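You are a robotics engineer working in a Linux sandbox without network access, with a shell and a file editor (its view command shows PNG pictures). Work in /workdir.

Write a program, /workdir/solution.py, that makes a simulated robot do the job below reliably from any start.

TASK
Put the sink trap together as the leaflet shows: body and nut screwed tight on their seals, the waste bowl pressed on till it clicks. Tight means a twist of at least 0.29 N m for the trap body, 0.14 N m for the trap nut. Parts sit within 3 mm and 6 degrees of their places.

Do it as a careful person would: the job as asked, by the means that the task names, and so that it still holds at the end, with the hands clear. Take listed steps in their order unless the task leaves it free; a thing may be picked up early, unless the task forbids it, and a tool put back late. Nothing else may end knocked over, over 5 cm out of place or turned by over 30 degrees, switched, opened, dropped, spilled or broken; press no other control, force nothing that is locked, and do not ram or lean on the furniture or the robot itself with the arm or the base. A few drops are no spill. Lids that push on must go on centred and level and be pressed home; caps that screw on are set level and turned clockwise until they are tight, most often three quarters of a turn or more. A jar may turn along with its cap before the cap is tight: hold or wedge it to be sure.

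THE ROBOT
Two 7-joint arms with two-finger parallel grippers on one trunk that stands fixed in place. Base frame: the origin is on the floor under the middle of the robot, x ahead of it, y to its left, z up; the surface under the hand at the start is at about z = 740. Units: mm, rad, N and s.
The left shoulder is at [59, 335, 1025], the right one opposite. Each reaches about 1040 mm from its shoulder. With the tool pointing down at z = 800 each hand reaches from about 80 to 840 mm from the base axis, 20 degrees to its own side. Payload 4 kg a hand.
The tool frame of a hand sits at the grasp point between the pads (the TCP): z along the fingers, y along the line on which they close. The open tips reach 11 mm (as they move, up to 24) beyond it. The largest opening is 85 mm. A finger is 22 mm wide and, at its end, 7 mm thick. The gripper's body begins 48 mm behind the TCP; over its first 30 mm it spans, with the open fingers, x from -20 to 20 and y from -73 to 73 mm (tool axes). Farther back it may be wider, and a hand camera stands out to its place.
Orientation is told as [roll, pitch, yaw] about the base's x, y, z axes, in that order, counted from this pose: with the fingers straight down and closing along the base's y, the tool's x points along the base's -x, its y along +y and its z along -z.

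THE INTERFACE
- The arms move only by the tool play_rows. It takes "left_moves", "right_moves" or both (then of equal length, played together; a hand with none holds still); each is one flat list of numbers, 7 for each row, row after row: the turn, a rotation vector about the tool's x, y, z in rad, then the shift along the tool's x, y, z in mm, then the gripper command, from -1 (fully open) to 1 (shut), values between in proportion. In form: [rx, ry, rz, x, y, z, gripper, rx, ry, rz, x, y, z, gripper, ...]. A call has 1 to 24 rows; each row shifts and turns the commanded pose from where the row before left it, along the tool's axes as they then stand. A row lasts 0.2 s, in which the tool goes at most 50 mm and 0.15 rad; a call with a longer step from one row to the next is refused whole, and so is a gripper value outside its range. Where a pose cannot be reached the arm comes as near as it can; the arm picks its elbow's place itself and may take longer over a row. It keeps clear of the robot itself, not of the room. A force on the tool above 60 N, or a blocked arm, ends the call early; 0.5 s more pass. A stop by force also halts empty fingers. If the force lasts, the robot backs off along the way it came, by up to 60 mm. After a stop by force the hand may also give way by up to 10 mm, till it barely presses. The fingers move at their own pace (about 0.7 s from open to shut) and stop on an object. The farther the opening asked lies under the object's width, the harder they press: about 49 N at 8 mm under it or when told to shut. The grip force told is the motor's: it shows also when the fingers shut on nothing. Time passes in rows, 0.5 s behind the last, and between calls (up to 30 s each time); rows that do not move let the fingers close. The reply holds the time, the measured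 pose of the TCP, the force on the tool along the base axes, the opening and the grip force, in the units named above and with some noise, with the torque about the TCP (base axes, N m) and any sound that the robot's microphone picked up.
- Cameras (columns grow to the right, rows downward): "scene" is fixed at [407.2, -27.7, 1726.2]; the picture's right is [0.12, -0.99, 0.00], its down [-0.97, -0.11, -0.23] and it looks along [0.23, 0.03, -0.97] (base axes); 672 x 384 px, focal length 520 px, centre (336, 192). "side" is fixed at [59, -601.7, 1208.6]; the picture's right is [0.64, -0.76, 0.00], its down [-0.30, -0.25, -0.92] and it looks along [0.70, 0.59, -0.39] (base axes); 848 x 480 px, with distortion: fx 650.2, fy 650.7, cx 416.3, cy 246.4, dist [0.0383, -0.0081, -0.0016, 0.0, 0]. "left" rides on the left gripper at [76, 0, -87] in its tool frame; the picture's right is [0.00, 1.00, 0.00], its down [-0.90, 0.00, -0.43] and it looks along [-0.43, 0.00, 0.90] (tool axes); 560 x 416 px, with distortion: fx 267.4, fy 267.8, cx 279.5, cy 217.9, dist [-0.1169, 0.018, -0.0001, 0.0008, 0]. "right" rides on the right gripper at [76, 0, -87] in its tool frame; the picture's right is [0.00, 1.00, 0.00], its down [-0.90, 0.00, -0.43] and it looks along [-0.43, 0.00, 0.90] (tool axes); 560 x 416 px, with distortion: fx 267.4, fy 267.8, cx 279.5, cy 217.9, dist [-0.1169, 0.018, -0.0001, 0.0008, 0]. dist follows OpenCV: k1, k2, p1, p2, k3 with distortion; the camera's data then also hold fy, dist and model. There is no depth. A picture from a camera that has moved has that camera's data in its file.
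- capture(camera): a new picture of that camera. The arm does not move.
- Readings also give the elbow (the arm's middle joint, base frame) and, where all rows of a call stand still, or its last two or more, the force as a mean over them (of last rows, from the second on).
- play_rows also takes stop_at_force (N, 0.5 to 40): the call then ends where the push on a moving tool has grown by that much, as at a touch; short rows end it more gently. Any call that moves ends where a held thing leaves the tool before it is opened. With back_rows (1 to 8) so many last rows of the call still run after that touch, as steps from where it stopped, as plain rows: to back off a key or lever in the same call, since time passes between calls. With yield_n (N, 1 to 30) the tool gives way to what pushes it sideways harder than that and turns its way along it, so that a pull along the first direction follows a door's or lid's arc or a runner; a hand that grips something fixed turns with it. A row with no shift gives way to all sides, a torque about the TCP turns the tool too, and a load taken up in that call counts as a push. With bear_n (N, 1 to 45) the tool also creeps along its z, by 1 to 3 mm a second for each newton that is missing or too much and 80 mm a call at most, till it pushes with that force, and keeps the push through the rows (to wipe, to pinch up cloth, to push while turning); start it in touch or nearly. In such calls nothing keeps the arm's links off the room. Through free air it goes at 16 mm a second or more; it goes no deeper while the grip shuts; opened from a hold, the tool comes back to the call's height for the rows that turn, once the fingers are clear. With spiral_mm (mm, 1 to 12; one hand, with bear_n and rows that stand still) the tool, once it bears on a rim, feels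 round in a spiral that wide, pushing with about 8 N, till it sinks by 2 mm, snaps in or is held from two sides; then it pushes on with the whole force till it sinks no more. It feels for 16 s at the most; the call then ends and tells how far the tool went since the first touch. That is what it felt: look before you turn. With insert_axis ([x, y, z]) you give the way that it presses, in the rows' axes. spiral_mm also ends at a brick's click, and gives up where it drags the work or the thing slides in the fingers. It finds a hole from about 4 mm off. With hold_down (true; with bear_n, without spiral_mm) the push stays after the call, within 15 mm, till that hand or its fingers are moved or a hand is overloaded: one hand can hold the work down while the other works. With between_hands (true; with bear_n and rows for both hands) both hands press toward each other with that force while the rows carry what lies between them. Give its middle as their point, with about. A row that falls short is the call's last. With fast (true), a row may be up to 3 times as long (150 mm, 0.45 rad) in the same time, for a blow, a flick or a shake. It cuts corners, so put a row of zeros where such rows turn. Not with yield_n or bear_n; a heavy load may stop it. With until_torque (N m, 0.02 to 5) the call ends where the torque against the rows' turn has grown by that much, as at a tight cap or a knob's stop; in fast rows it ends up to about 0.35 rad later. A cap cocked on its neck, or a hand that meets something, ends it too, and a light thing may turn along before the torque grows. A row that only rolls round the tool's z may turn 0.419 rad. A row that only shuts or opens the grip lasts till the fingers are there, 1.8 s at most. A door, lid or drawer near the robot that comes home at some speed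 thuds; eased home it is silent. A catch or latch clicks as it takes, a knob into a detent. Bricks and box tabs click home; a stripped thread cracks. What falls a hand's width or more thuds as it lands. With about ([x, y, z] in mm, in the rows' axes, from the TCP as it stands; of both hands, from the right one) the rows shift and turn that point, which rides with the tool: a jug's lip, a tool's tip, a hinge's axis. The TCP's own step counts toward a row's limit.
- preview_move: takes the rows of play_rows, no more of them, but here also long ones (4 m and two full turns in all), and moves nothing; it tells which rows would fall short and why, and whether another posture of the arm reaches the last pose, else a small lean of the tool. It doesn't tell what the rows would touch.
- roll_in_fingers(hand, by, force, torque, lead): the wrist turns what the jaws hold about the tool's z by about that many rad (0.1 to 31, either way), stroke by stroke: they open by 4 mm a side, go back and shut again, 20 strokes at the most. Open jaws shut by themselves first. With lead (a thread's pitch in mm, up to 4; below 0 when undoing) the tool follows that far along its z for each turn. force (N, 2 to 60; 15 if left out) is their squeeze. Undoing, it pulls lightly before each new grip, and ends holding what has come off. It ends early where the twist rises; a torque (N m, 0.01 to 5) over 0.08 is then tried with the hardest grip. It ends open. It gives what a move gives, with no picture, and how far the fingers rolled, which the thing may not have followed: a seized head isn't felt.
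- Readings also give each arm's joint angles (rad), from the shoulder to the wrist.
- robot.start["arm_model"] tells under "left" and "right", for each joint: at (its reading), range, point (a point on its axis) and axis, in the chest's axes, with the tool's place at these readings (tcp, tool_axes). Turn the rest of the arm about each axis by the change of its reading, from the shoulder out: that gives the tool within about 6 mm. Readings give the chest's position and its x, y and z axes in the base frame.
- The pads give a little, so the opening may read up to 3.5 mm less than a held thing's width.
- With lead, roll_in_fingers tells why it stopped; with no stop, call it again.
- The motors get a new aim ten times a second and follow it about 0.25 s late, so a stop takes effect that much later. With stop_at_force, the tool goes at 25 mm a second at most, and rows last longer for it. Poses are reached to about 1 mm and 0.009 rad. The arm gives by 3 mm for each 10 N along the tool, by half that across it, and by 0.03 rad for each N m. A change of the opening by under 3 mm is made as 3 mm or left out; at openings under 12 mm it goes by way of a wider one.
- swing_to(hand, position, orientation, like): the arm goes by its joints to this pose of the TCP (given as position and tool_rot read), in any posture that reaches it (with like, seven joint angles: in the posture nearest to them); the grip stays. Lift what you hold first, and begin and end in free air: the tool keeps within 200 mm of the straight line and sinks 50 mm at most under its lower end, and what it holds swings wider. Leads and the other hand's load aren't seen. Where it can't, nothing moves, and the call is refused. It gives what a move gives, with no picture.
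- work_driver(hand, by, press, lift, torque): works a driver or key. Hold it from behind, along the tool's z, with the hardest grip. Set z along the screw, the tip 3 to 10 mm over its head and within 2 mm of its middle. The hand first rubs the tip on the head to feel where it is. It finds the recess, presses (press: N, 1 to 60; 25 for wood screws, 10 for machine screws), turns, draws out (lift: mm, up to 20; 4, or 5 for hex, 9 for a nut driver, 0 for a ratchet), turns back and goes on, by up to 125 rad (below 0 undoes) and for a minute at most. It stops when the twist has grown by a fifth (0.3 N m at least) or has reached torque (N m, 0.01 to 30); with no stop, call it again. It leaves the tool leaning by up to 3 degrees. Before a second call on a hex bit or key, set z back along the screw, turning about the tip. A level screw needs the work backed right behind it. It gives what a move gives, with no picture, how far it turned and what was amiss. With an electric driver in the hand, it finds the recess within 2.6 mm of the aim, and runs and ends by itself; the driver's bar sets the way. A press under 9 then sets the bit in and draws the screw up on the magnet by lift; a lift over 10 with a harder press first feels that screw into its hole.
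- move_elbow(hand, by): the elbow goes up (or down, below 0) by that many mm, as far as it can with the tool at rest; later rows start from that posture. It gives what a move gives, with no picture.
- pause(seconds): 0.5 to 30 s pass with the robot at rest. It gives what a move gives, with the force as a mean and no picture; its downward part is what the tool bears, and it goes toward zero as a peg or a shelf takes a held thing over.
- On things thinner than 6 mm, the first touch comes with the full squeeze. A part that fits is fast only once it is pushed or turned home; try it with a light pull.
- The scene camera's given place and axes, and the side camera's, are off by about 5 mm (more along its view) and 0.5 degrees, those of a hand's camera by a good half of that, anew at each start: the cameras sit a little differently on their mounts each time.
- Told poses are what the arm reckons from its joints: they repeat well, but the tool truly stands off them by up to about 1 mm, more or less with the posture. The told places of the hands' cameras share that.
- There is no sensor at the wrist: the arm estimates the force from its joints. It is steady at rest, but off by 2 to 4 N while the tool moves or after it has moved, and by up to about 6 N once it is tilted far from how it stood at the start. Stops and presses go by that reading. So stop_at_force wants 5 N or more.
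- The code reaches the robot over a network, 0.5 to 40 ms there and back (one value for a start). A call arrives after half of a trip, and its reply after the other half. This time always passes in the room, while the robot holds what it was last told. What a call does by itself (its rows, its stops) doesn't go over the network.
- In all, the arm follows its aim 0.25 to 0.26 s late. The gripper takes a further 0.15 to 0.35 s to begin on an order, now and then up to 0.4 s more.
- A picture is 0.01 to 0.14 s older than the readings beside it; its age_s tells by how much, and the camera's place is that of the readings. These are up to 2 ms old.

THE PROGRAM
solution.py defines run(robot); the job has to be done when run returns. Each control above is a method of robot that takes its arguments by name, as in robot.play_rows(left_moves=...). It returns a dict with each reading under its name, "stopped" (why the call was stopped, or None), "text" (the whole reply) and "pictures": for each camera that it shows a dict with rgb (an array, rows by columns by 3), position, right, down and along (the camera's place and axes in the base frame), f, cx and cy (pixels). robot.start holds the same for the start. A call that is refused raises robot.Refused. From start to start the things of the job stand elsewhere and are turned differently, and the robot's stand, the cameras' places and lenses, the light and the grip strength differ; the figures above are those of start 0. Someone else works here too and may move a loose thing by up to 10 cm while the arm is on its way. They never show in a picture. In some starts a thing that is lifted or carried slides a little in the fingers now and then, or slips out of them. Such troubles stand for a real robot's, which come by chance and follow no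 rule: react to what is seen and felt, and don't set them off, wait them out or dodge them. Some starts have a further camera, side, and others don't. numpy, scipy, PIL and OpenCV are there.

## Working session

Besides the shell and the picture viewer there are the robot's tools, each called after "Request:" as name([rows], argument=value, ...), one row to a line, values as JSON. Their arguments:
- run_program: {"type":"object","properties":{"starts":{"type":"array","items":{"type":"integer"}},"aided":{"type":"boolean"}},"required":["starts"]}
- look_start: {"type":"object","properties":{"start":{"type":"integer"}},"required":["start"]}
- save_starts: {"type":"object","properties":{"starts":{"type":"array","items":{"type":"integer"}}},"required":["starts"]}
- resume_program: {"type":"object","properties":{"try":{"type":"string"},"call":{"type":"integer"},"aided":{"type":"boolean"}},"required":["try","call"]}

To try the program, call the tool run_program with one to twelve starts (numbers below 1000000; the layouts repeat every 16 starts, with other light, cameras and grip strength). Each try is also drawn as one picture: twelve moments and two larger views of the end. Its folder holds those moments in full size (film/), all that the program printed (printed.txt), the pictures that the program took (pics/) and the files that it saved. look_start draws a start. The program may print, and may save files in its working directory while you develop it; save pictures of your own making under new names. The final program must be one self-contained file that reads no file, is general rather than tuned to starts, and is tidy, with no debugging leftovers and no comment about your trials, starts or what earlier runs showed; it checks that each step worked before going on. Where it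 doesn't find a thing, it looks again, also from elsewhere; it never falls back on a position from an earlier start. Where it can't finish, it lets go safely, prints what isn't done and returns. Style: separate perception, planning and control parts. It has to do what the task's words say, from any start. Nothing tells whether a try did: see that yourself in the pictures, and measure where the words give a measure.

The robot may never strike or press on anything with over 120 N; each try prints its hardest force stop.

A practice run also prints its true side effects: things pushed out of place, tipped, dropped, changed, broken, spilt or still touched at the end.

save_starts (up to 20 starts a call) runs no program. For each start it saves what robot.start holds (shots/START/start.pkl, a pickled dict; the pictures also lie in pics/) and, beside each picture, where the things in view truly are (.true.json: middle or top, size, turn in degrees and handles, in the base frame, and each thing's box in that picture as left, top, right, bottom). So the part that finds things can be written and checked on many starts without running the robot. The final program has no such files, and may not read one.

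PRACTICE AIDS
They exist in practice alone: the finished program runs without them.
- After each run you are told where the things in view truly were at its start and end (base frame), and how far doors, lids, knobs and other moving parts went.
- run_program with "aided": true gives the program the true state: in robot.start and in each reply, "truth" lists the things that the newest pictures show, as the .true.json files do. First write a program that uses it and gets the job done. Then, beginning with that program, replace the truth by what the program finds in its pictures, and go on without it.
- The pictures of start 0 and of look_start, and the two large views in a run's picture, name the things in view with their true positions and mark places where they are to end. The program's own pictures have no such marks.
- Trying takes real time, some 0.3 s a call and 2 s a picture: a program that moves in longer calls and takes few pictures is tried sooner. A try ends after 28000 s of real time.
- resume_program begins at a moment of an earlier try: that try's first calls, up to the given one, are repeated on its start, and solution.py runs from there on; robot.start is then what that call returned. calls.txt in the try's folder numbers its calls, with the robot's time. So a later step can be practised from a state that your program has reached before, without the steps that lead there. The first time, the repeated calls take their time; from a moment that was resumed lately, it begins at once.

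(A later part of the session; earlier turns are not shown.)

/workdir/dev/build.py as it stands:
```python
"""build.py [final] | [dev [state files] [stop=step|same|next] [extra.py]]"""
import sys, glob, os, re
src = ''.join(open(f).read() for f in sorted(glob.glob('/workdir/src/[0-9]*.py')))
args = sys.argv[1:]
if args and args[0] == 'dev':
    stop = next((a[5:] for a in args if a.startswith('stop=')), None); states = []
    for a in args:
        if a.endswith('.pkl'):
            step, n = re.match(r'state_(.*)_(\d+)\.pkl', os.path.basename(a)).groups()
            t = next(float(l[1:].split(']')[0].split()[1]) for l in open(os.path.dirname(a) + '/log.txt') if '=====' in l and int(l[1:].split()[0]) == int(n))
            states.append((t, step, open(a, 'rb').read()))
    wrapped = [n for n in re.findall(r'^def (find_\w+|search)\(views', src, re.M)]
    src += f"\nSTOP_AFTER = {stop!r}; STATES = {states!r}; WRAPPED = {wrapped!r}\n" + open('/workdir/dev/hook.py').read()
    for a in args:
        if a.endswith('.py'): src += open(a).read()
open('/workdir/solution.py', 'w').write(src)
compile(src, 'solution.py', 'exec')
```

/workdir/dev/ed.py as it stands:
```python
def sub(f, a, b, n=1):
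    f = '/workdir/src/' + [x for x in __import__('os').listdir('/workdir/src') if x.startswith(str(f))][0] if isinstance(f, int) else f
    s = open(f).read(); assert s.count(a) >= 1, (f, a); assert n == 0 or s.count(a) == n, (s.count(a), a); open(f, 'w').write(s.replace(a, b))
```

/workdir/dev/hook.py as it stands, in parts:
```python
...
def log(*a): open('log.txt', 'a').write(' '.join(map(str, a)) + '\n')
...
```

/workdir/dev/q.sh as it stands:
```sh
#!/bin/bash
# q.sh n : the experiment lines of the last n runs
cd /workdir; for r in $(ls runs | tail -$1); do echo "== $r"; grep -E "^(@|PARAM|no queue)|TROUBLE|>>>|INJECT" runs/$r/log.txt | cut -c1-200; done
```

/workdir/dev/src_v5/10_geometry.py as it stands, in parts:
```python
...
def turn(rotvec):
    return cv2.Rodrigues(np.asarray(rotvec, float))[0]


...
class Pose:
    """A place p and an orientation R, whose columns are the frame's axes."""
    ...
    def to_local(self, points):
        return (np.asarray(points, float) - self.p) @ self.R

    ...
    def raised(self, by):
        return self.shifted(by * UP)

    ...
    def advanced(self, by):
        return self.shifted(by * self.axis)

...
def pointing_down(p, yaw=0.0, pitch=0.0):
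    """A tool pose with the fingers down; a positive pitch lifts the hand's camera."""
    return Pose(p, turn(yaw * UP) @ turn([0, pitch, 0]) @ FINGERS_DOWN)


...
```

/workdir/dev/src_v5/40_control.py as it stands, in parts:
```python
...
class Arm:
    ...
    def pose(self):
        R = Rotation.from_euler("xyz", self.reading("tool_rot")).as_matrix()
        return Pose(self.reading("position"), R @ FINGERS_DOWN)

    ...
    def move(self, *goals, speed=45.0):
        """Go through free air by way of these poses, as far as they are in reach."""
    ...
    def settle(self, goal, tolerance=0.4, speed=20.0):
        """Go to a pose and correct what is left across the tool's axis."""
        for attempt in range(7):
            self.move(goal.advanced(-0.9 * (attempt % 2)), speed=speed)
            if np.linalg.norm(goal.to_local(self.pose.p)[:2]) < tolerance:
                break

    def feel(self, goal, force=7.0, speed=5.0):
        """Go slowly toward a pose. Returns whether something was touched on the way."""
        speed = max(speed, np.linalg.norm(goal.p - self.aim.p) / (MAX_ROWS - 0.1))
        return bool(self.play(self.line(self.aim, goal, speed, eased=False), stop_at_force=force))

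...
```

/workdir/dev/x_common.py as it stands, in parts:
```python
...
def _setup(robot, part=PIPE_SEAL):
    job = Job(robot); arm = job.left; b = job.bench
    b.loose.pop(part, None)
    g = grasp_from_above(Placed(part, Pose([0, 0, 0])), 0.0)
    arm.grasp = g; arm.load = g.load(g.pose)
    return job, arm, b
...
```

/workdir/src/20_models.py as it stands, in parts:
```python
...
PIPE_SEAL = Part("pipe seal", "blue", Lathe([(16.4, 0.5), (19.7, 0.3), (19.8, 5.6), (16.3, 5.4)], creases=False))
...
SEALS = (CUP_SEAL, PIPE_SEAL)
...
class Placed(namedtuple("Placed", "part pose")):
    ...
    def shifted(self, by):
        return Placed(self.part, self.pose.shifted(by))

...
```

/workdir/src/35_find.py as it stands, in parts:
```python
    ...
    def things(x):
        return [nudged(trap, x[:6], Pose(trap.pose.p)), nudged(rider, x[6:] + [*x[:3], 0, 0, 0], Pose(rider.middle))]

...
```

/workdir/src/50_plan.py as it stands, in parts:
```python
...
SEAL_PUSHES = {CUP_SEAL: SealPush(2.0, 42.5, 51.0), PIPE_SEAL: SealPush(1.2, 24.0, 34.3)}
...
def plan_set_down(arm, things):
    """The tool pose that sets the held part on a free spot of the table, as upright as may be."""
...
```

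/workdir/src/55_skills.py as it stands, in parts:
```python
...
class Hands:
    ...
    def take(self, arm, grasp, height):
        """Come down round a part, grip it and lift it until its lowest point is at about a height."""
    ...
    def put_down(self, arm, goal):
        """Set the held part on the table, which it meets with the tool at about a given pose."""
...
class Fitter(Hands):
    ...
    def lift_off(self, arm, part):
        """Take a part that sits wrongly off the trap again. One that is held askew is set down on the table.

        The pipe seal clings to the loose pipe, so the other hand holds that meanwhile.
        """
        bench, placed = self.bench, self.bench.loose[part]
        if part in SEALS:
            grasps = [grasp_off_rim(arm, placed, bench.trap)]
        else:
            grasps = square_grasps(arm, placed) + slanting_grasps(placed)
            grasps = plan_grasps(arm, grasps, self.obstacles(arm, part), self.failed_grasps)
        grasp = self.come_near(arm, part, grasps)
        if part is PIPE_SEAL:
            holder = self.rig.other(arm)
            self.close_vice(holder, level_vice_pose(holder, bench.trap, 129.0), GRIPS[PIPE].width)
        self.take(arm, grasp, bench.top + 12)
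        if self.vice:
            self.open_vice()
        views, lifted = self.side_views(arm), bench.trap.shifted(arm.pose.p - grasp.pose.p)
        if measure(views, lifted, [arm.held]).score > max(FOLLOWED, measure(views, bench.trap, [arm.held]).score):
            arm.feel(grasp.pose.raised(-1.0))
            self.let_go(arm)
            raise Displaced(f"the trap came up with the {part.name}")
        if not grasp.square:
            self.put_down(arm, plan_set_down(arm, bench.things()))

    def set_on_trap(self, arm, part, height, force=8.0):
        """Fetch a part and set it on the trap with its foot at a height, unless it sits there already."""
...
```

```bash
cd /workdir && sed -n '/\[ *35[0-9] /p;/\[ *36[0-9] /p' runs/072*/moves.txt | cut -c1-190; for r in 069 070 071 073 074; do echo == $r; grep -B12 "stop_at_force': 5.0" runs/$r*/moves.txt | cut -c1-150; done
```

```text
[351  556.0] play l n3  [418.8, 18.6, 941.5] [0.021, 0.012, -0.002] F[0.5, 1.9, 0.4] T0.08 g7.2   j[0.271, 0.618, -0.74, 1.522, 0.436, 1.197, 2.054]
[352  556.7] play l n1  [418.7, 18.5, 941.2] [0.021, 0.012, -0.002] F[0.6, 1.9, 0.4] T0.08 g7.2   j[0.271, 0.618, -0.74, 1.522, 0.436, 1.197, 2.054]
[353  557.4] play l n1  [419.7, 18.2, 939.7] [0.021, 0.014, -0.002] F[2.0, 3.7, 0.3] T0.04 g7.2   j[0.272, 0.621, -0.738, 1.52, 0.438, 1.196, 2.054]
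[356  559.1] play l n1  [419.7, 18.3, 940.1] [0.021, 0.012, -0.002] F[1.9, 3.7, 0.3] T0.04 g7.2   j[0.271, 0.621, -0.738, 1.52, 0.438, 1.196, 2.054]
[357  559.8] play l n1  [419.6, 18.5, 940.8] [0.026, 0.026, -0.002] F[0.3, 1.6, 0.8] T0.15 g7.2   j[0.271, 0.628, -0.74, 1.506, 0.431, 1.215, 2.061]
[358  560.6] play l n1  [419.6, 18.2, 940.4] [0.021, 0.012, 0.007] F[1.5, 0.7, 0.8] T0.24 g7.2   j[0.272, 0.62, -0.737, 1.52, 0.436, 1.196, 2.047]
[361  562.2] play l n1  [419.6, 18.6, 940.9] [0.03, 0.017, -0.002] F[0.4, 0.8, 1.3] T0.25 g7.2   j[0.276, 0.625, -0.737, 1.51, 0.438, 1.211, 2.054]
[364  564.7] play l n5 {'stop_at_force': 5.0} [420.3, 17.6, 937.5] [0.026, 0.012, -0.002] F[2.1, 1.6, 4.9] T0.24 g7.2   j[0.278, 0.627, -0.735, 1.518, 0.443, 1.196, 2.051]
[367  567.1] play l n1  [420.2, 17.6, 937.3] [0.026, 0.012, -0.002] F[1.7, 2.1, -0.4] T0.24 g17.9   j[0.278, 0.627, -0.735, 1.52, 0.443, 1.196, 2.051]
[368  568.5] play l n4  [419.8, 18.6, 959.1] [0.024, 0.012, -0.002] F[2.4, 2.3, -0.5] T0.13 g17.9   j[0.271, 0.602, -0.749, 1.485, 0.424, 1.248, 2.066]
== 069
[317  497.6] play l n1  [420.0, -15.0, 961.0] [-0.002, 0.0, 3.094] F[-0.7, 1.0, 1.0] T0.08 g17.9   j[0.778, 0.517, 0.026, 1.445, -0.014, 1.182, -0.703
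[318  499.1] play l n5 {'stop_at_force': 7.0} [419.2, -15.1, 936.0] [-0.002, -0.002, 3.094] F[1.6, 3.3, 0.8] T0.23 g17.9   j[0.778, 0.543, 0.024, 1.48
[319  500.4] play l n1  [419.6, -14.8, 936.4] [0.002, 0.0, 3.1] F[1.7, 2.5, 1.8] T0.16 g6.8   j[0.777, 0.539, 0.024, 1.494, -0.016, 1.108, -0.705]
[320  501.8] play l n4  [419.4, -14.8, 949.4] [0.004, 0.002, 3.1] F[1.4, 1.5, 0.2] T0.04 g6.8   j[0.777, 0.524, 0.024, 1.473, -0.016, 1.141, -0.707]
[321  503.5] play r n1  [420.1, -8.3, 869.6] [0.017, 1.522, -1.555] F[-1.3, 2.9, 4.9] T-0.07 g84.7   j[-0.716, 1.679, -1.119, 2.046, -0.75, 0.333, 2.6
[322  505.2] play r n6  [420.4, -78.3, 872.8] [0.017, 1.522, -1.555] F[0.8, 2.2, 2.9] T0.15 g84.7   j[-0.852, 1.564, -1.007, 2.039, -0.658, 0.541, 2.5
[323  506.4] play r n3  [419.9, -114.8, 861.4] [-0.021, 1.424, -1.595] F[-1.6, 3.1, 5.7] T-0.15 g84.7   j[-0.887, 1.435, -0.927, 2.042, -0.653, 0.606,
[326  511.2] play l n18  [419.4, 1.7, 948.2] [-0.002, -0.004, 1.485] F[1.1, 0.9, 0.5] T0.04 g6.8   j[0.504, 0.538, -0.374, 1.501, 0.211, 1.143, 0.74]
[327  515.4] play l n18  [420.4, 15.4, 949.4] [0.002, -0.002, 0.003] F[-1.1, -0.1, 0.8] T0.07 g6.8   j[0.271, 0.595, -0.73, 1.524, 0.419, 1.183, 2.065
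[330  517.4] play l n3  [420.0, 16.0, 940.5] [-0.011, 0.002, -0.005] F[1.2, 1.6, 0.5] T0.13 g6.8   j[0.258, 0.602, -0.733, 1.546, 0.419, 1.15, 2.072]
[333  519.1] play l n1  [419.5, 17.1, 940.9] [-0.023, 0.007, 0.004] F[0.4, 0.0, 0.4] T0.13 g6.8   j[0.244, 0.599, -0.738, 1.555, 0.41, 1.138, 2.073]
[334  519.8] play l n1  [419.4, 16.8, 941.9] [-0.023, 0.007, 0.004] F[1.1, -1.3, 0.1] T0.16 g6.8   j[0.244, 0.599, -0.738, 1.553, 0.408, 1.141, 2.075]
[337  522.6] play l n6 {'stop_at_force': 5.0} [419.6, 16.6, 936.2] [-0.023, 0.007, 0.004] F[0.5, 3.1, -0.1] T0.19 g6.8 stopped in row 6 (left hand): t
== 070
[322  494.3] play l n2  [389.1, 151.2, 890.1] [0.005, 0.0, 0.002] F[-1.1, 0.2, -0.8] T0.0 g18.1   j[-0.08, 0.492, -0.801, 1.957, 0.461, 0.883, 2.176]
[323  499.1] play l n21 {'stop_at_force': 10.0} [388.7, 150.9, 788.8] [0.005, 0.0, 0.002] F[-0.1, 0.3, 0.1] T0.16 g18.1   j[0.084, 0.672, -0.588, 2.06
[325  499.8] play l n1  [390.3, 150.6, 790.8] [-0.003, 0.002, 0.002] F[-1.3, -0.7, -0.5] T0.04 g18.1   j[0.068, 0.67, -0.599, 2.063, 0.658, 0.602, 2.0
[326  501.3] play l n5 {'stop_at_force': 7.0} [390.4, 150.4, 766.5] [-0.003, 0.004, 0.002] F[-1.5, 0.0, 0.1] T0.08 g18.1   j[0.11, 0.719, -0.541, 2.07
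[327  502.6] play l n1  [390.5, 150.4, 766.7] [-0.003, 0.004, 0.002] F[-1.0, 0.0, 0.1] T0.07 g7.3   j[0.11, 0.719, -0.541, 2.077, 0.714, 0.538, 1.963]
[328  504.1] play l n5  [390.7, 150.2, 789.0] [-0.003, 0.002, 0.003] F[-0.9, 1.4, 0.5] T-0.03 g7.3   j[0.07, 0.675, -0.599, 2.063, 0.665, 0.6, 2.005]
[329  508.1] play l n17  [419.4, 16.7, 951.1] [-0.002, -0.002, -0.007] F[-0.8, 0.8, -1.1] T0.02 g7.3   j[0.232, 0.607, -0.792, 1.527, 0.452, 1.196, 2.
[332  510.1] play l n3  [420.5, 16.8, 939.8] [0.026, 0.0, 0.002] F[-0.1, 1.0, 0.6] T0.04 g7.3   j[0.264, 0.632, -0.771, 1.522, 0.473, 1.201, 2.019]
[333  510.8] play l n1  [420.8, 16.7, 941.0] [0.026, 0.0, 0.002] F[-0.1, 1.2, 0.6] T0.02 g7.3   j[0.262, 0.63, -0.771, 1.52, 0.473, 1.204, 2.019]
[334  511.5] play l n1  [421.2, 16.8, 939.8] [0.028, 0.009, 0.002] F[-0.1, 1.0, 0.5] T0.07 g7.3   j[0.264, 0.637, -0.771, 1.511, 0.469, 1.211, 2.023]
[337  513.0] play l n1  [421.0, 17.3, 939.9] [0.009, 0.005, 0.003] F[0.1, -0.3, 0.6] T0.06 g7.3   j[0.244, 0.628, -0.78, 1.531, 0.464, 1.185, 2.03]
[338  513.7] play l n1  [421.2, 17.1, 941.2] [0.009, 0.005, 0.001] F[0.0, -0.5, 0.5] T0.06 g7.3   j[0.244, 0.628, -0.78, 1.527, 0.463, 1.189, 2.032]
[341  516.4] play l n6 {'stop_at_force': 5.0} [421.2, 16.1, 935.9] [0.004, 0.002, -0.007] F[-1.1, 0.5, 5.2] T0.07 g7.3   j[0.243, 0.632, -0.78, 1.539,
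== 071
[319  509.0] play l n2  [384.7, 156.8, 890.2] [0.003, 0.003, -0.001] F[-0.5, -0.3, 1.1] T0.04 g18.0   j[-0.087, 0.475, -0.785, 1.974, 0.436, 0.871, 2.
[320  513.6] play l n20 {'stop_at_force': 10.0} [385.7, 157.1, 791.7] [0.003, 0.005, -0.001] F[-0.3, -0.3, 1.4] T-0.04 g18.0   j[0.065, 0.66, -0.595, 
[322  514.4] play l n1  [385.8, 157.2, 792.2] [0.003, 0.003, -0.001] F[-0.5, -0.3, 1.5] T-0.05 g18.0   j[0.063, 0.658, -0.595, 2.08, 0.656, 0.599, 2.0
[323  516.0] play l n5 {'stop_at_force': 7.0} [386.0, 157.2, 767.5] [-0.004, -0.005, -0.002] F[-1.1, 0.4, 1.5] T0.05 g18.0   j[0.11, 0.702, -0.525, 2.
[324  517.1] play l n1  [385.7, 157.3, 767.6] [-0.004, -0.005, -0.002] F[-1.4, 0.3, 2.0] T0.02 g7.2   j[0.11, 0.7, -0.527, 2.108, 0.724, 0.511, 1.96]
[325  518.7] play l n5  [385.9, 156.4, 789.7] [-0.004, -0.007, -0.002] F[0.2, -0.8, -1.0] T-0.07 g7.2   j[0.08, 0.653, -0.569, 2.093, 0.656, 0.569, 2.
[326  522.9] play l n18  [422.5, 11.7, 951.8] [0.002, -0.002, 0.007] F[-1.2, 0.8, 1.2] T0.05 g6.8   j[0.264, 0.611, -0.759, 1.504, 0.44, 1.203, 2.044]
[329  525.1] play l n3  [420.8, 15.8, 940.8] [0.0, -0.002, -0.002] F[-0.4, -0.8, 1.0] T0.0 g6.8   j[0.255, 0.614, -0.757, 1.538, 0.449, 1.168, 2.044]
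[330  525.9] play l n1  [420.9, 15.8, 940.7] [0.0, -0.002, -0.002] F[-0.2, -0.7, 1.1] T-0.01 g6.8   j[0.255, 0.614, -0.757, 1.538, 0.449, 1.168, 2.044
[331  526.6] play l n1  [419.6, 15.4, 940.9] [0.0, -0.002, -0.002] F[-0.1, -0.8, 1.0] T-0.02 g6.8   j[0.255, 0.613, -0.757, 1.541, 0.449, 1.166, 2.042
[332  527.4] play l n1  [419.7, 16.0, 940.7] [0.007, -0.002, 0.005] F[-1.0, -0.5, 0.4] T0.0 g6.8   j[0.262, 0.616, -0.754, 1.536, 0.449, 1.175, 2.035]
[333  528.1] play l n1  [419.7, 15.9, 941.2] [0.005, -0.002, 0.005] F[-1.1, -0.8, 0.5] T-0.02 g6.8   j[0.26, 0.614, -0.754, 1.536, 0.449, 1.173, 2.035
[336  530.5] play l n4 {'stop_at_force': 5.0} [420.6, 15.1, 936.6] [0.003, -0.004, 0.005] F[-1.7, 0.8, 4.1] T0.0 g6.8   j[0.262, 0.62, -0.752, 1.543, 
== 073
[342  502.5] play l n1  [434.5, 5.5, 936.1] [0.0, 0.003, -1.148] F[-0.3, 0.2, 0.8] T0.08 g7.3   j[1.014, 0.562, 0.485, 1.51, -0.276, 1.141, -2.47]
[343  503.8] play l n4  [434.4, 5.5, 949.0] [0.0, 0.0, -1.148] F[-0.6, 1.4, -0.4] T-0.04 g7.3   j[1.018, 0.546, 0.489, 1.492, -0.267, 1.169, -2.477]
[344  505.3] play r n1  [420.5, -8.2, 869.0] [-0.033, 1.523, -1.606] F[0.3, -1.0, -0.6] T0.23 g84.8   j[-0.714, 1.679, -1.115, 2.044, -0.761, 0.337, 2
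[345  507.0] play r n6  [420.7, -78.3, 873.6] [-0.035, 1.522, -1.607] F[0.5, -0.2, -1.7] T0.28 g84.8   j[-0.848, 1.559, -1.005, 2.039, -0.668, 0.546, 
[346  508.1] play r n3  [420.7, -114.8, 860.5] [-0.023, 1.419, -1.592] F[0.5, -0.4, -0.3] T0.26 g84.8   j[-0.888, 1.44, -0.939, 2.033, -0.618, 0.602, 
[349  513.3] play l n20  [431.2, 8.8, 948.1] [0.0, 0.0, -2.513] F[-0.6, 0.1, 0.0] T0.09 g7.3   j[0.808, 0.511, 0.152, 1.503, -0.082, 1.133, -1.269]
[350  517.8] play l n20  [423.2, 14.2, 948.4] [0.0, 0.003, 1.129] F[0.3, 0.1, 0.0] T0.07 g7.3   j[0.415, 0.539, -0.468, 1.52, 0.255, 1.14, 1.082]
[351  522.1] play l n19  [421.2, 16.2, 949.5] [-0.002, 0.002, -0.001] F[0.7, 1.1, -0.4] T-0.02 g7.3   j[0.25, 0.606, -0.759, 1.52, 0.433, 1.19, 2.059]
[354  523.9] play l n2  [419.8, 16.5, 943.2] [-0.01, 0.005, -0.002] F[0.2, 1.9, 0.7] T0.06 g7.3   j[0.243, 0.609, -0.761, 1.541, 0.433, 1.164, 2.058]
[355  524.6] play l n1  [420.3, 16.8, 945.0] [-0.01, 0.005, 0.0] F[0.3, 1.4, 0.5] T0.02 g7.3   j[0.243, 0.607, -0.761, 1.536, 0.431, 1.169, 2.061]
[356  525.3] play l n1  [419.9, 15.5, 943.6] [-0.01, 0.005, -0.002] F[0.0, 1.7, 0.6] T0.11 g7.3   j[0.246, 0.609, -0.759, 1.538, 0.433, 1.168, 2.058]
[357  526.0] play l n1  [420.2, 16.6, 944.9] [-0.01, 0.005, -0.002] F[-0.3, 1.0, 0.5] T0.02 g7.3   j[0.243, 0.607, -0.761, 1.538, 0.431, 1.169, 2.059]
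[360  528.3] play l n5 {'stop_at_force': 5.0} [419.9, 16.4, 938.2] [-0.01, 0.005, -0.002] F[0.4, 0.8, -0.4] T0.0 g7.3   j[0.246, 0.614, -0.757, 1.548,
== 074
[364  567.0] play l n5 {'stop_at_force': 7.0} [385.6, 164.8, 767.0] [0.002, -0.004, -0.002] F[-0.4, 0.3, 1.6] T0.02 g18.0   j[0.096, 0.7, -0.524, 2.11
[365  568.1] play l n1  [385.6, 164.8, 767.0] [0.002, -0.003, 0.007] F[-0.2, 0.1, 1.5] T0.01 g7.2   j[0.098, 0.698, -0.522, 2.115, 0.726, 0.508, 1.963
[366  569.6] play l n5  [385.7, 165.0, 788.1] [0.0, 0.004, 0.007] F[-0.2, 0.6, 0.3] T-0.04 g7.2   j[0.044, 0.661, -0.588, 2.098, 0.67, 0.578, 2.019]
[367  573.8] play l n18  [421.2, 18.1, 952.1] [-0.002, -0.005, -0.002] F[-0.8, -0.2, 0.9] T0.05 g7.2   j[0.234, 0.604, -0.787, 1.525, 0.452, 1.194, 2.
[370  576.0] play l n3  [420.0, 15.9, 940.1] [0.019, -0.002, -0.002] F[-1.1, -0.3, 1.5] T0.01 g7.2   j[0.262, 0.628, -0.77, 1.527, 0.469, 1.192, 2.023
[373  577.7] play l n1  [420.5, 16.3, 940.4] [0.009, 0.005, 0.0] F[-1.0, -0.4, 1.0] T0.01 g7.2   j[0.248, 0.627, -0.777, 1.529, 0.461, 1.187, 2.033]
[374  578.4] play l n1  [419.4, 16.2, 941.4] [0.009, 0.005, -0.002] F[-0.7, -0.6, 0.1] T0.02 g7.2   j[0.25, 0.625, -0.778, 1.529, 0.461, 1.189, 2.032]
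[375  579.2] play l n1  [419.2, 16.0, 940.4] [0.009, 0.005, -0.002] F[-0.8, -0.9, 0.8] T0.03 g7.2   j[0.25, 0.627, -0.777, 1.531, 0.461, 1.185, 2.032]
[376  579.9] play l n1  [420.5, 16.2, 941.3] [0.009, 0.005, 0.0] F[-0.8, -0.7, 0.3] T0.03 g7.2   j[0.248, 0.627, -0.777, 1.527, 0.461, 1.189, 2.033]
[377  580.6] play l n1  [419.0, 16.2, 940.0] [0.009, 0.005, -0.002] F[0.3, -0.7, -0.1] T0.04 g7.2   j[0.25, 0.627, -0.777, 1.532, 0.461, 1.185, 2.032]
[378  581.4] play l n1  [419.5, 15.6, 942.0] [0.009, 0.005, 0.0] F[-0.5, -0.3, 0.2] T0.01 g7.2   j[0.25, 0.625, -0.778, 1.527, 0.459, 1.19, 2.032]
[379  582.1] play l n1  [419.6, 15.9, 941.0] [0.009, 0.005, -0.002] F[-0.2, 0.3, 0.6] T0.01 g7.2   j[0.25, 0.627, -0.777, 1.529, 0.461, 1.187, 2.032]
[382  584.5] play l n5 {'stop_at_force': 5.0} [420.2, 15.7, 935.7] [0.007, 0.005, 0.0] F[-0.3, 0.1, 3.8] T-0.05 g7.2   j[0.25, 0.632, -0.775, 1.538, 0
```

```bash
cd /workdir && cat dev/hook.py | head -150; cat dev/x_drop.py
```

```text
# ------------------------------------------------------------------ development only
import pickle, time, traceback
np.set_printoptions(suppress=True, linewidth=220, precision=1)
class DEV:
    truth = {}; n = 0; job = None; rig = None; fresh = set(); start_at = None; state = None; stop_after = STOP_AFTER; pics = 0; depth = 0
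def log(*a): open('log.txt', 'a').write(' '.join(map(str, a)) + '\n')
_print = print
def print(*a, **k): _print(*a, **k); log(_t() if DEV.rig else '', '>>>', *a)
def _t(): return f"[{DEV.n:3d} {DEV.rig.readings['t']:6.1f}]"
_call = Rig.call
def call(self, control, **kw):
    DEV.rig = self; DEV.n += 1
    reply = _call(self, control, **kw)
    for t in reply.get('truth') or []: DEV.truth[t['name']] = t
    extra = ' | '.join(l for l in reply.get('text', '').split('\n') if l and not l.startswith(('t:', 'left_', 'right_', 'chest', 'stopped', 'left joints', 'right joints', 'truth', 'picture')))
    if control == 'preview_move':
        if 'fall short' in reply['text']: log(_t(), '   preview', reply['text'][:150].replace('\n', ' '))
    elif control != 'capture':
        h = kw.get('hand') or ('left' if 'left_moves' in kw else 'right')
        opts = {k: v for k, v in kw.items() if not k.endswith('moves') and k not in ('hand', 'position', 'orientation', 'like')}
        line = f"{_t()} {control[:4]} {h[0]} n{len(kw.get(h + '_moves', [])) // 7} {opts or ''} {reply[h + '_position']} {reply[h + '_tool_rot']} F{reply[h + '_wrist_force']} T{reply[h + '_wrist_torque'][2]} g{reply[h + '_finger_gap']} {(reply['stopped'] or '')[:110]} {extra[:160]}"
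        open('moves.txt', 'a').write(line + ' j' + str(reply[h + '_joint angles']) + '\n')
        if 'heard' in extra or (reply['stopped'] and 'as much as was asked' not in reply['stopped']): log('   !', line)
    return reply
Rig.call = call
_look = Arm.look
def look(self, slack=0.1):
    v = _look(self, slack); DEV.pics += 1; v.tag = f'{DEV.n:03d}{self.side[0]}'
    pickle.dump(dict(rgb=cv2.imencode('.png', np.clip(v.raw, 0, 255).astype(np.uint8))[1], camera=(v.camera.p, v.camera.R), hands=[(g.pose.p, g.pose.R, g.gap) for g in v.hands], slack=v.slack, focal=v.focal, centre=v.centre, dist=v.distortion, truth=dict(DEV.truth)), open(f'v{v.tag}.pkl', 'wb'))
    return v
Arm.look = look
_vinit = View.__init__
def vinit(self, picture, *a, **k): _vinit(self, picture, *a, **k); self.raw = picture['rgb']
View.__init__ = vinit
def _err(pl):
    name = pl.part.name if pl.part.name != 'trap' else 'trap cup'
    t = DEV.truth.get(name)
    if not t: return ''
    c = np.array(t['centre'], float); mid = pl.middle if pl.part.name != 'trap' else pl.pose.p + [0, 0, 27]
    if name == 'trap body': mid = pl.pose.to_world([13.5, 0, 37])
    return f"err{mid - c} tt{t['tilt']}"
def _show(s): return f"{s.placed.part.name.split()[-1]} {s.score:.2f} {s.placed.pose.p} tilt{np.degrees(s.placed.pose.tilt):.1f}" + (f" sp{np.degrees(heading_of(s.placed.pose.R[:, 0])):.0f}" if s.placed.part.has_spout else '') + ' ' + _err(s.placed)
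def _pl(p): return (p.part.name if p.part.name != 'trap' else [q.name for q in DEV.job.bench.fitted], p.pose.p, p.pose.R)
def _enc(x):
    if isinstance(x, Placed): return ('Placed', *_pl(x))
    if isinstance(x, Pose): return ('Pose', x.p, x.R)
    if isinstance(x, Part): return ('Part', x.name)
    if isinstance(x, (list, tuple)): return [_enc(q) for q in x]
    return x
def _wrap(name):
    f = globals()[name]
    def g(views, *a, **k):
        t0 = time.time(); DEV.depth += 1
        try: r = f(views, *a, **k)
        finally: DEV.depth -= 1
        if DEV.depth: return r
        S = [r] if isinstance(r, Sighting) else list(r)
        if name == 'search': S = S[:2]
        tags = [getattr(v, 'tag', '?') for v in views]
        log(f"{_t()}   {name[-9:]} {','.join(tags)} {time.time() - t0:.1f}s: " + ' || '.join(_show(s) for s in S))
        pickle.dump((name, tags, [(_pl(s.placed), s.score) for s in S]), open('fits.pkl', 'ab'))
        pickle.dump((name, tags, _enc(a), {q: _enc(w) for q, w in k.items()}), open('args.pkl', 'ab'))
        return r
    globals()[name] = g
for _n in WRAPPED: _wrap(_n)
_cal = calibrate
def calibrate(views, cup):
    r = _cal(views, cup); log(_t(), '  calibrate', r[0][:3].round(2).tolist(), np.degrees(r[0][3:]).round(2).tolist(), round(r[1], 2)); return r
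_jinit = Job.__init__
def jinit(self, robot):
    _jinit(self, robot); DEV.job = self; DEV.rig = self.rig
    for t in robot.start.get('truth') or []: DEV.truth[t['name']] = t
    if STATES:
        _, DEV.start_at, DEV.state = min(STATES, key=lambda s: abs(s[0] - robot.start['t']))
        if DEV.stop_after == 'same': DEV.stop_after = DEV.start_at
        st = pickle.loads(DEV.state); by = {p.name: p for p in PARTS}
        self.bench.loose = {by[n]: Placed(by[n], Pose(*q)) for n, q in st['loose'].items()}; self.bench.fitted = tuple(by[n] for n in st['fitted']); self.bench.base = Pose(*st['base'])
        for a, m in zip(self.rig.arms, st['mount']): a.mounting = m
        self.vice = {None: None, 'left': self.left, 'right': self.right}[st['vice']]; DEV.n = st['n']
        self.bench.mislaid = {by[n]: q for n, q in st.get('mislaid', {}).items()}
        for k, v in st.get('extra', {}).items(): setattr(self, k, v)
Job.__init__ = jinit
_steps = Job.steps
def steps(self):
    out = []
    for s in _steps(self):
        def f(s=s):
            b = self.bench
            if not (DEV.state and not DEV.fresh): self.rig.call('pause', seconds=0.5)
            DEV.fresh.add(1)
            pickle.dump(dict(loose={p.name: (q.pose.p, q.pose.R) for p, q in b.loose.items()}, mislaid={p.name: q for p, q in b.mislaid.items()}, fitted=[p.name for p in b.fitted], base=(b.base.p, b.base.R), mount=[a.mounting for a in self.rig.arms], vice=self.vice and self.vice.side, n=DEV.n), open(f'state_{s.__name__}_{DEV.n}.pkl', 'wb'))
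            log(f'{_t()} ===== {s.__name__}')
            try: s()
            except Trouble as t: log(_t(), 'TROUBLE', t); raise
            if s.__name__ == DEV.stop_after: raise SystemExit
        f.__name__ = s.__name__; f.__doc__ = s.__doc__; out.append(f)
    names = [f.__name__ for f in out]
    return out[names.index(DEV.start_at):] if DEV.start_at else out
Job.steps = steps
_run = run
def run(robot):
    t0 = time.time()
    try: _run(robot)
    except SystemExit: pass
    except Exception: print(''.join(traceback.format_exc().splitlines(True)[-7:]))
    log('real', round(time.time() - t0), 'cpu', round(time.process_time()), 'pics', DEV.pics)
    for n in [p.name for p in PARTS]:
        t = DEV.truth.get(n)
        if t: log('  T', n, t['centre'], t['foot_top_z'], 'tilt', t['tilt'])

# dev only: let carried parts go at random moments, to exercise the recovery
class INJ:
    rng = None; done = {}; P = 0.6
_move0 = Arm.move
def _move(self, *goals, speed=45.0):
    if INJ.rng is None: INJ.rng = np.random.default_rng(int(abs(self.rig.robot.start['left_position'][0]) * 1000 + time.time()) % 10 ** 9)
    if self.load and speed == 35.0:
        name = self.load.part.name; n = INJ.done.get(name, 0); INJ.done[name] = n + 1
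        if INJ.rng.random() < (INJ.P if n == 0 else 0.1):
            goals = [self.within_reach(goal) for goal in goals]
            steps = [step for a, b in zip((self.aim, *goals), goals) for step in self.line(a, b, speed)]
            k = int(len(steps) * INJ.rng.random() ** 0.6); first = steps[:max(k - 2, 0)]; rest = (steps[max(k - 2, 0):] + [Pose()] * 3)[:3]
            while len(first) > 15: self.play(first[:15]); first = first[15:]
            shut = self._rows(first)[f'{self.side}_moves']; self.opening = min(self.gap + 6, OPEN)
            rows = shut + self._rows(rest)[f'{self.side}_moves']
            self.rig.call('play_rows', **{f'{self.side}_moves': rows}); self.aim = self.pose
            self.grip(SHUT); log(_t(), 'INJECT drop', name, f'{k}/{len(steps)}', self.held.middle, 'bottom', round(self.held.bottom), 'gap', self.gap)
            if self.grasp.holds(self.gap): return _move0(self, *goals[-1:], speed=speed)
            raise Lost(f"the {name} was let go")
    return _move0(self, *goals, speed=speed)
Arm.move = _move
```

```bash
cd /workdir && cat > dev/x_settle.py <<'EOF'

def _settle_new(self, goal, tolerance, back, gain):
    self.move(goal, speed=20.0); n = 1
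    for _ in range(6):
        err = goal.to_local(self.pose.p)[:2]
        if np.linalg.norm(err) < tolerance: break
        if gain: self.aim = self.pose
        self.move(goal.advanced(-back), goal, speed=20.0); n += 1
    return n
def _run(robot):
    job, arm, b = _setup(robot, PIPE_SEAL); rng = np.random.default_rng(1)
    base = pointing_down([420, 16, 952.0])
    for mode in ('old', (3, 0), (3, 1), (6, 0), (6, 1)):
        out = []; t0 = job.rig.readings['t']
        for k in range(7):
            goal = Pose(base.p + [*rng.normal(0, 1, 2), 0], turn(rng.normal(0, 0.012, 3)) @ base.R)
            arm.move(base.raised(12).shifted([*rng.normal(0, 1.5, 2), 0]))
            if mode == 'old': arm.settle(goal, 0.34); n = 0
            else: n = _settle_new(arm, goal, 0.34, *mode)
            e0 = (arm.pose.p - goal.p)[:2]
            arm.feel(arm.aim.raised(-5), force=5.0, speed=1.5)
            e1 = (arm.pose.p - goal.p)[:2]
            out.append([*e0, *e1]); log('@', mode, n, e0.round(2).tolist(), e1.round(2).tolist())
        out = np.array(out); log('@ SUM', mode, 'rms0', round(np.sqrt((out[:, :2] ** 2).sum(1).mean()), 2), 'rms1', round(np.sqrt((out[:, 2:] ** 2).sum(1).mean()), 2), 'max1', round(np.linalg.norm(out[:, 2:], axis=1).max(), 2), 'time', round((job.rig.readings['t'] - t0) / 7, 1))
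EOF
S="runs/055_start105/state_fit_pipe_seal_286.pkl runs/055_start104/state_fit_pipe_seal_294.pkl runs/055_start107/state_fit_pipe_seal_310.pkl"; python3 dev/build.py dev $S dev/x_common.py dev/x_settle.py
```

```text
(no output)
```

Request:
resume_program(try="055_start105", call=281, aided=true)

```text
start 105: the program ran to its end; ended at 669 s after 169 calls; force stops 0; side effects: trap pipe seal is still touched; picture: runs/075_start105/film.png
truly, at the start (base frame, mm): trap cup middle [587.0, 71.0, 767.0], turned 73.0 degrees; cup seal middle [547.0, 267.0, 754.0], turned -77.0 degrees; dip pipe middle [648.0, 276.0, 794.0], turned -77.0 degrees; pipe seal middle [526.0, 361.0, 755.0], turned -77.0 degrees; waste strainer middle [636.0, -116.0, 752.0], turned -97.0 degrees; waste stopper middle [529.0, -198.0, 760.0], turned -97.0 degrees; trap body middle [619.0, 366.0, 781.0], turned -77.0 degrees; trap nut middle [541.0, -102.0, 755.0], turned -97.0 degrees; waste bowl middle [625.0, -208.0, 765.0], turned -97.0 degrees; parts tray middle [583.0, 325.0, 746.0], turned -77.0 degrees; parts tray middle [583.0, -156.0, 746.0], turned -97.0 degrees
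truly, at the end (base frame, mm): trap cup middle [420.0, 0.0, 767.0], turned 69.0 degrees; cup seal middle [420.0, -1.0, 779.0], turned -87.0 degrees; dip pipe middle [419.0, 0.0, 861.0], turned -78.0 degrees; pipe seal middle [419.0, -1.0, 924.0], turned -78.0 degrees; waste strainer middle [636.0, -116.0, 752.0], turned -97.0 degrees; waste stopper middle [529.0, -198.0, 760.0], turned -97.0 degrees; trap body middle [420.0, -13.0, 818.0], turned -89.0 degrees; trap nut middle [541.0, -102.0, 755.0], turned -97.0 degrees; waste bowl middle [625.0, -208.0, 765.0], turned -97.0 degrees; parts tray middle [583.0, -156.0, 746.0], turned -97.0 degrees; parts tray middle [583.0, 325.0, 746.0], turned -77.0 degrees
```

```bash
cd /workdir && dev/q.sh 1
```

```text
== 075_start105
@ old 0 [0.25, 0.08] [0.35, 0.18]
@ old 0 [-0.08, 0.24] [-0.28, 0.34]
@ old 0 [-0.02, 0.3] [0.18, 0.3]
@ old 0 [-0.12, 0.21] [0.08, -0.19]
@ old 0 [0.09, 0.18] [-0.01, 0.18]
@ old 0 [-0.06, 0.21] [0.04, -0.09]
@ old 0 [0.27, 0.04] [0.17, 0.24]
@ SUM old rms0 0.25 rms1 0.3 max1 0.44 time 3.7
@ (3, 0) 3 [0.11, 0.28] [-0.19, -0.02]
@ (3, 0) 1 [-0.11, 0.22] [-0.11, -0.58]
@ (3, 0) 2 [0.21, 0.1] [0.11, 0.0]
@ (3, 0) 3 [0.08, 0.3] [-0.22, 0.4]
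@ (3, 0) 2 [-0.12, -0.09] [-0.32, 0.01]
@ (3, 0) 1 [0.02, 0.32] [-0.18, 0.32]
@ (3, 0) 3 [0.14, -0.11] [-0.26, 0.69]
@ SUM (3, 0) rms0 0.25 rms1 0.45 max1 0.74 time 5.0
@ (3, 1) 2 [-0.27, 0.17] [0.73, 0.37]
@ (3, 1) 3 [-0.08, -0.22] [-0.18, -0.22]
@ (3, 1) 5 [0.09, 0.05] [-0.01, 0.25]
@ (3, 1) 1 [-0.07, 0.18] [0.23, -0.22]
@ (3, 1) 2 [0.25, 0.01] [0.35, -0.09]
@ (3, 1) 5 [-0.28, -0.12] [0.02, -0.32]
@ (3, 1) 1 [-0.31, 0.04] [-0.01, -0.36]
@ SUM (3, 1) rms0 0.26 rms1 0.43 max1 0.81 time 5.7
@ (6, 0) 7 [0.27, 0.12] [0.07, 0.02]
@ (6, 0) 2 [-0.21, -0.23] [-0.11, -0.53]
@ (6, 0) 2 [-0.06, -0.07] [-0.06, -0.17]
@ (6, 0) 1 [0.09, -0.17] [-0.21, 0.03]
@ (6, 0) 1 [0.27, 0.07] [0.57, -0.13]
@ (6, 0) 3 [-0.07, -0.17] [0.23, -0.37]
@ (6, 0) 1 [-0.07, 0.06] [0.13, 0.06]
@ SUM (6, 0) rms0 0.22 rms1 0.36 max1 0.58 time 5.3
@ (6, 1) 7 [0.19, -0.37] [0.19, -0.17]
@ (6, 1) 4 [-0.07, 0.07] [0.23, -0.33]
@ (6, 1) 2 [-0.0, 0.15] [0.1, 0.05]
@ (6, 1) 7 [0.21, -0.97] [0.51, -0.37]
@ (6, 1) 6 [-0.24, -0.17] [-0.14, -0.27]
@ (6, 1) 6 [-0.2, 0.2] [0.1, -0.3]
@ (6, 1) 7 [0.2, -0.17] [0.0, -0.17]
@ SUM (6, 1) rms0 0.45 rms1 0.35 max1 0.63 time 9.5
```

```bash
cd /workdir && python3 - <<'EOF'
exec(open('/workdir/dev/ed.py').read())
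sub(55, '''        """Take a part that sits wrongly off the trap again. One that is held askew is set down on the table.

        The pipe seal clings to the loose pipe, so the other hand holds that meanwhile.
        """''', '''        """Take a part that sits wrongly off the trap again. One that may hang askew is set down on the table.

        The pipe seal clings to the loose pipe, so the other hand holds that meanwhile.
        """''')
sub(55, '''        self.take(arm, grasp, bench.top + 12)
''', '''        self.take(arm, grasp, bench.top + (45 if part in SEALS else 12))
''')
sub(55, '''        if not grasp.square:
            self.put_down(arm, plan_set_down(arm, bench.things()))

    def set_on_trap''', '''        if part in SEALS or not grasp.square:
            self.put_down(arm, plan_set_down(arm, bench.things()))

    def set_on_trap''')
EOF
cat > dev/x_play.py <<'EOF'
_param0 = _param
def _param(default):
    P = _param0(default)
    if 'play' in P: SEAL_PUSHES[PIPE_SEAL] = SEAL_PUSHES[PIPE_SEAL]._replace(play=P['play'])
    return P
EOF
S="runs/055_start105/state_fit_pipe_seal_286.pkl runs/055_start104/state_fit_pipe_seal_294.pkl runs/055_start107/state_fit_pipe_seal_310.pkl"; python3 dev/build.py dev $S dev/x_common.py dev/x_play.py dev/x_seal3.py
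echo '[{"bias":[0,2.3],"drop":1},{"bias":[0,1.6],"play":3},{"bias":[1.6,0],"play":3}]' > dev/queue.json
```

```text
(no output)
```

Request:
resume_program(try="055_start105", call=281, aided=true)

```text
start 105: the program ran to its end; ended at 609 s after 110 calls; force stops 0; side effects: none; picture: runs/076_start105/film.png
truly, at the start (base frame, mm): trap cup middle [587.0, 71.0, 767.0], turned 73.0 degrees; cup seal middle [547.0, 267.0, 754.0], turned -77.0 degrees; dip pipe middle [648.0, 276.0, 794.0], turned -77.0 degrees; pipe seal middle [526.0, 361.0, 755.0], turned -77.0 degrees; waste strainer middle [636.0, -116.0, 752.0], turned -97.0 degrees; waste stopper middle [529.0, -198.0, 760.0], turned -97.0 degrees; trap body middle [619.0, 366.0, 781.0], turned -77.0 degrees; trap nut middle [541.0, -102.0, 755.0], turned -97.0 degrees; waste bowl middle [625.0, -208.0, 765.0], turned -97.0 degrees; parts tray middle [583.0, 325.0, 746.0], turned -77.0 degrees; parts tray middle [583.0, -156.0, 746.0], turned -97.0 degrees
truly, at the end (base frame, mm): trap cup middle [420.0, 0.0, 767.0], turned 69.0 degrees; cup seal middle [421.0, -1.0, 779.0], turned -87.0 degrees; dip pipe middle [421.0, -1.0, 861.0], turned -78.0 degrees; pipe seal middle [421.0, -1.0, 858.0], turned 20.0 degrees; waste strainer middle [636.0, -116.0, 752.0], turned -97.0 degrees; waste stopper middle [529.0, -198.0, 760.0], turned -97.0 degrees; trap body middle [420.0, -14.0, 818.0], turned -89.0 degrees; trap nut middle [541.0, -102.0, 755.0], turned -97.0 degrees; waste bowl middle [625.0, -208.0, 765.0], turned -97.0 degrees; parts tray middle [583.0, -156.0, 746.0], turned -97.0 degrees; parts tray middle [583.0, 325.0, 746.0], turned -77.0 degrees
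fit pipe seal: the pipe seal is no longer where it was
```

Request:
resume_program(try="055_start104", call=289, aided=true)

```text
start 104: the program ran to its end; ended at 529 s after 67 calls; force stops 0; side effects: none; picture: runs/077_start104/film.png
truly, at the start (base frame, mm): trap cup middle [632.0, -28.0, 767.0], turned -149.0 degrees; cup seal middle [571.0, 190.0, 754.0], turned -109.0 degrees; dip pipe middle [662.0, 145.0, 794.0], turned -109.0 degrees; pipe seal middle [602.0, 281.0, 755.0], turned -109.0 degrees; waste strainer middle [678.0, -196.0, 752.0], turned -85.0 degrees; waste stopper middle [590.0, -297.0, 760.0], turned -85.0 degrees; trap body middle [684.0, 237.0, 781.0], turned -109.0 degrees; trap nut middle [582.0, -201.0, 755.0], turned -85.0 degrees; waste bowl middle [686.0, -287.0, 765.0], turned -85.0 degrees; parts tray middle [634.0, -245.0, 746.0], turned -85.0 degrees; parts tray middle [632.0, 220.0, 746.0], turned -109.0 degrees
truly, at the end (base frame, mm): trap cup middle [421.0, 0.0, 767.0], turned -126.0 degrees; cup seal middle [422.0, 0.0, 779.0], turned -85.0 degrees; dip pipe middle [421.0, 0.0, 861.0], turned -108.0 degrees; pipe seal middle [421.0, -1.0, 858.0], turned -109.0 degrees; waste strainer middle [678.0, -196.0, 752.0], turned -85.0 degrees; waste stopper middle [590.0, -297.0, 760.0], turned -85.0 degrees; trap body middle [421.0, -13.0, 818.0], turned -89.0 degrees; trap nut middle [582.0, -201.0, 755.0], turned -85.0 degrees; waste bowl middle [686.0, -287.0, 765.0], turned -85.0 degrees; parts tray middle [634.0, -245.0, 746.0], turned -85.0 degrees; parts tray middle [632.0, 220.0, 746.0], turned -109.0 degrees
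```

Request:
resume_program(try="055_start107", call=305, aided=true)

```text
start 107: the program ran to its end; ended at 631 s after 106 calls; force stops 0; side effects: none; picture: runs/078_start107/film.png
truly, at the start (base frame, mm): trap cup middle [652.0, 49.0, 767.0], turned -21.0 degrees; cup seal middle [647.0, 170.0, 754.0], turned -95.0 degrees; dip pipe middle [745.0, 147.0, 794.0], turned -95.0 degrees; pipe seal middle [655.0, 265.0, 755.0], turned -95.0 degrees; waste strainer middle [738.0, -168.0, 752.0], turned -84.0 degrees; waste stopper middle [652.0, -271.0, 760.0], turned -84.0 degrees; trap body middle [746.0, 242.0, 781.0], turned -95.0 degrees; trap nut middle [642.0, -175.0, 755.0], turned -84.0 degrees; waste bowl middle [747.0, -259.0, 765.0], turned -84.0 degrees; parts tray middle [695.0, -218.0, 746.0], turned -84.0 degrees
truly, at the end (base frame, mm): trap cup middle [421.0, 0.0, 767.0], turned -12.0 degrees; cup seal middle [421.0, 0.0, 779.0], turned -89.0 degrees; dip pipe middle [421.0, -1.0, 861.0], turned -97.0 degrees; pipe seal middle [422.0, -1.0, 858.0], turned -169.0 degrees; waste strainer middle [738.0, -168.0, 752.0], turned -84.0 degrees; waste stopper middle [652.0, -271.0, 760.0], turned -84.0 degrees; trap body middle [422.0, -14.0, 818.0], turned -89.0 degrees; trap nut middle [642.0, -175.0, 755.0], turned -84.0 degrees; waste bowl middle [747.0, -259.0, 765.0], turned -84.0 degrees; parts tray middle [695.0, -218.0, 746.0], turned -84.0 degrees; parts tray middle [699.0, 213.0, 746.0], turned -95.0 degrees
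fit pipe seal: the pipe seal does not go down to its seat
```

```bash
cd /workdir && dev/q.sh 3
```

```text
== 076_start105
PARAM {'bias': [0, 2.3], 'drop': 1}
@  held [0.42, 1.6, 13.41] tilt 1.0 tips 15.14 gap 6.8
@  held [-0.2, 2.42, 1.01] tilt 0.2 tips 3.14 gap 6.8
@  rider [0.09, 4.17, -2.3] tilt 32.3 to 86 true [420.0, 4.0, 908.0] 36
[325  521.9] >>> fit pipe seal: the pipe seal is no longer where it was
@  held [-0.36, -0.17, 13.61] tilt 0.5 tips 16.63 gap 7.2
@  held [0.36, -0.49, 1.77] tilt 0.4 tips 5.43 gap 7.2
@  held [-0.0, 0.23, 1.56] tilt 0.7 tips 5.83 gap 7.2
@  lowered pos [419.7, 16.4, 937.3] tips 2.03 F [1.1, 1.8, 5.0] gap 7.2
@  held [-0.04, 0.19, -2.13] tilt 0.7 tips 2.03 gap 7.2
@  rider [-0.19, 0.42, 0.97] tilt 1.5 to -111 true [419.0, 1.0, 913.0] 1
@    push 12 pos [421.1, -0.7, 935.6] tips 0.66 F [-0.7, 2.7, 12.4] gap 23.9
@  rider [0.37, 0.39, -2.76] tilt 0.8 to -160 true [420.0, 0.0, 909.0] 0
@    push 12 pos [420.5, -0.6, 934.5] tips 0.42 F [-1.4, 2.4, 12.3] gap 34.6
@    push 20 pos [420.1, -1.2, 921.0] tips -13.08 F [-3.5, 3.4, 16.0] gap 34.6
@    push 28 pos [420.3, -1.2, 891.9] tips -42.13 F [-0.2, 4.1, 16.7] gap 35.0
@    push 36 pos [420.5, -1.6, 883.2] tips -50.76 F [-3.5, 7.6, 35.6] gap 35.7
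@  rider [0.29, -0.48, -54.08] tilt 2.8 to 119 true [421.0, -1.0, 858.0] 0
@ RESULT None [396  609.3]
== 077_start104
PARAM {'bias': [0, 1.6], 'play': 3}
@  held [-1.77, 1.92, 13.8] tilt 1.1 tips 15.63 gap 7.3
@  held [0.38, 2.11, 1.26] tilt 0.8 tips 3.64 gap 7.3
@  held [-0.17, 1.73, 1.56] tilt 0.8 tips 3.63 gap 7.3
@  lowered pos [421.3, 17.0, 935.4] tips 0.13 F [-1.0, 0.6, 2.9] gap 7.3
@  held [0.37, 1.14, -1.67] tilt 0.2 tips 0.13 gap 7.3
@  rider [0.31, 1.05, 0.91] tilt 0.4 to -16 true [421.0, 1.0, 912.0] 1
@    push 12 pos [421.6, -0.8, 934.5] tips -0.41 F [-2.3, 1.7, 12.9] gap 24.3
@  rider [0.64, 0.34, -3.66] tilt 0.9 to -88 true [422.0, 0.0, 908.0] 0
@    push 12 pos [421.8, -0.7, 927.1] tips -7.01 F [-0.7, 2.1, 10.2] gap 34.3
@    push 20 pos [421.8, -0.7, 900.8] tips -33.31 F [0.0, 1.9, 9.1] gap 34.3
@    push 28 pos [422.0, -1.6, 883.5] tips -50.43 F [-4.6, 5.9, 29.4] gap 35.9
@  rider [0.27, -0.23, -54.19] tilt 1.9 to 110 true [421.0, -1.0, 858.0] 0
@ RESULT None [361  528.8]
== 078_start107
PARAM {'bias': [1.6, 0], 'play': 3}
@  held [4.11, -4.14, 14.71] tilt 0.4 tips 16.13 gap 7.2
@  held [1.48, -0.11, 1.13] tilt 0.5 tips 3.23 gap 7.2
@  lowered pos [421.7, 15.4, 936.4] tips 1.13 F [-0.8, 0.3, 2.5] gap 7.2
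@  held [1.48, -0.34, -0.78] tilt 0.8 tips 1.13 gap 7.2
@  rider [0.99, -0.2, -3.0] tilt 21.9 to -15 true [422.0, 0.0, 908.0] 22
[338  530.4] >>> fit pipe seal: the pipe seal does not go down to its seat
@  rider [1.07, -0.29, -3.1] tilt 21.5 to -15 true [422.0, 0.0, 908.0] 22
@  held [-0.1, -0.53, 14.53] tilt 1.7 tips 16.94 gap 6.8
@  held [0.38, 0.32, 1.95] tilt 0.4 tips 5.44 gap 6.8
@  held [0.35, -0.06, 1.81] tilt 0.5 tips 5.34 gap 6.8
@  lowered pos [420.4, 15.3, 936.4] tips 1.14 F [0.2, -1.2, 2.2] gap 6.8
@  held [0.38, 0.23, -1.92] tilt 0.5 tips 1.14 gap 6.8
@  rider [0.41, 0.31, 0.65] tilt 0.2 to -113 true [421.0, 0.0, 912.0] 0
@    push 12 pos [420.5, 0.1, 938.7] tips 3.77 F [-2.5, 0.8, 12.3] gap 24.0
@    push 20 pos [421.1, -0.4, 935.3] tips 0.4 F [-2.7, 1.3, 20.0] gap 24.5
@  rider [0.16, 0.38, -3.37] tilt 0.6 to -99 true [421.0, 0.0, 908.0] 0
@    push 12 pos [420.8, -1.1, 925.8] tips -8.34 F [-0.7, 0.2, 8.7] gap 34.0
@    push 20 pos [420.9, -1.5, 899.8] tips -34.34 F [-0.1, -1.2, 9.6] gap 34.0
@    push 28 pos [421.1, -1.5, 883.7] tips -50.31 F [-3.6, 3.4, 26.7] gap 35.2
@  rider [0.03, -0.18, -54.26] tilt 2.5 to 110 true [422.0, -1.0, 858.0] 0
@ RESULT None [416  630.9]
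```

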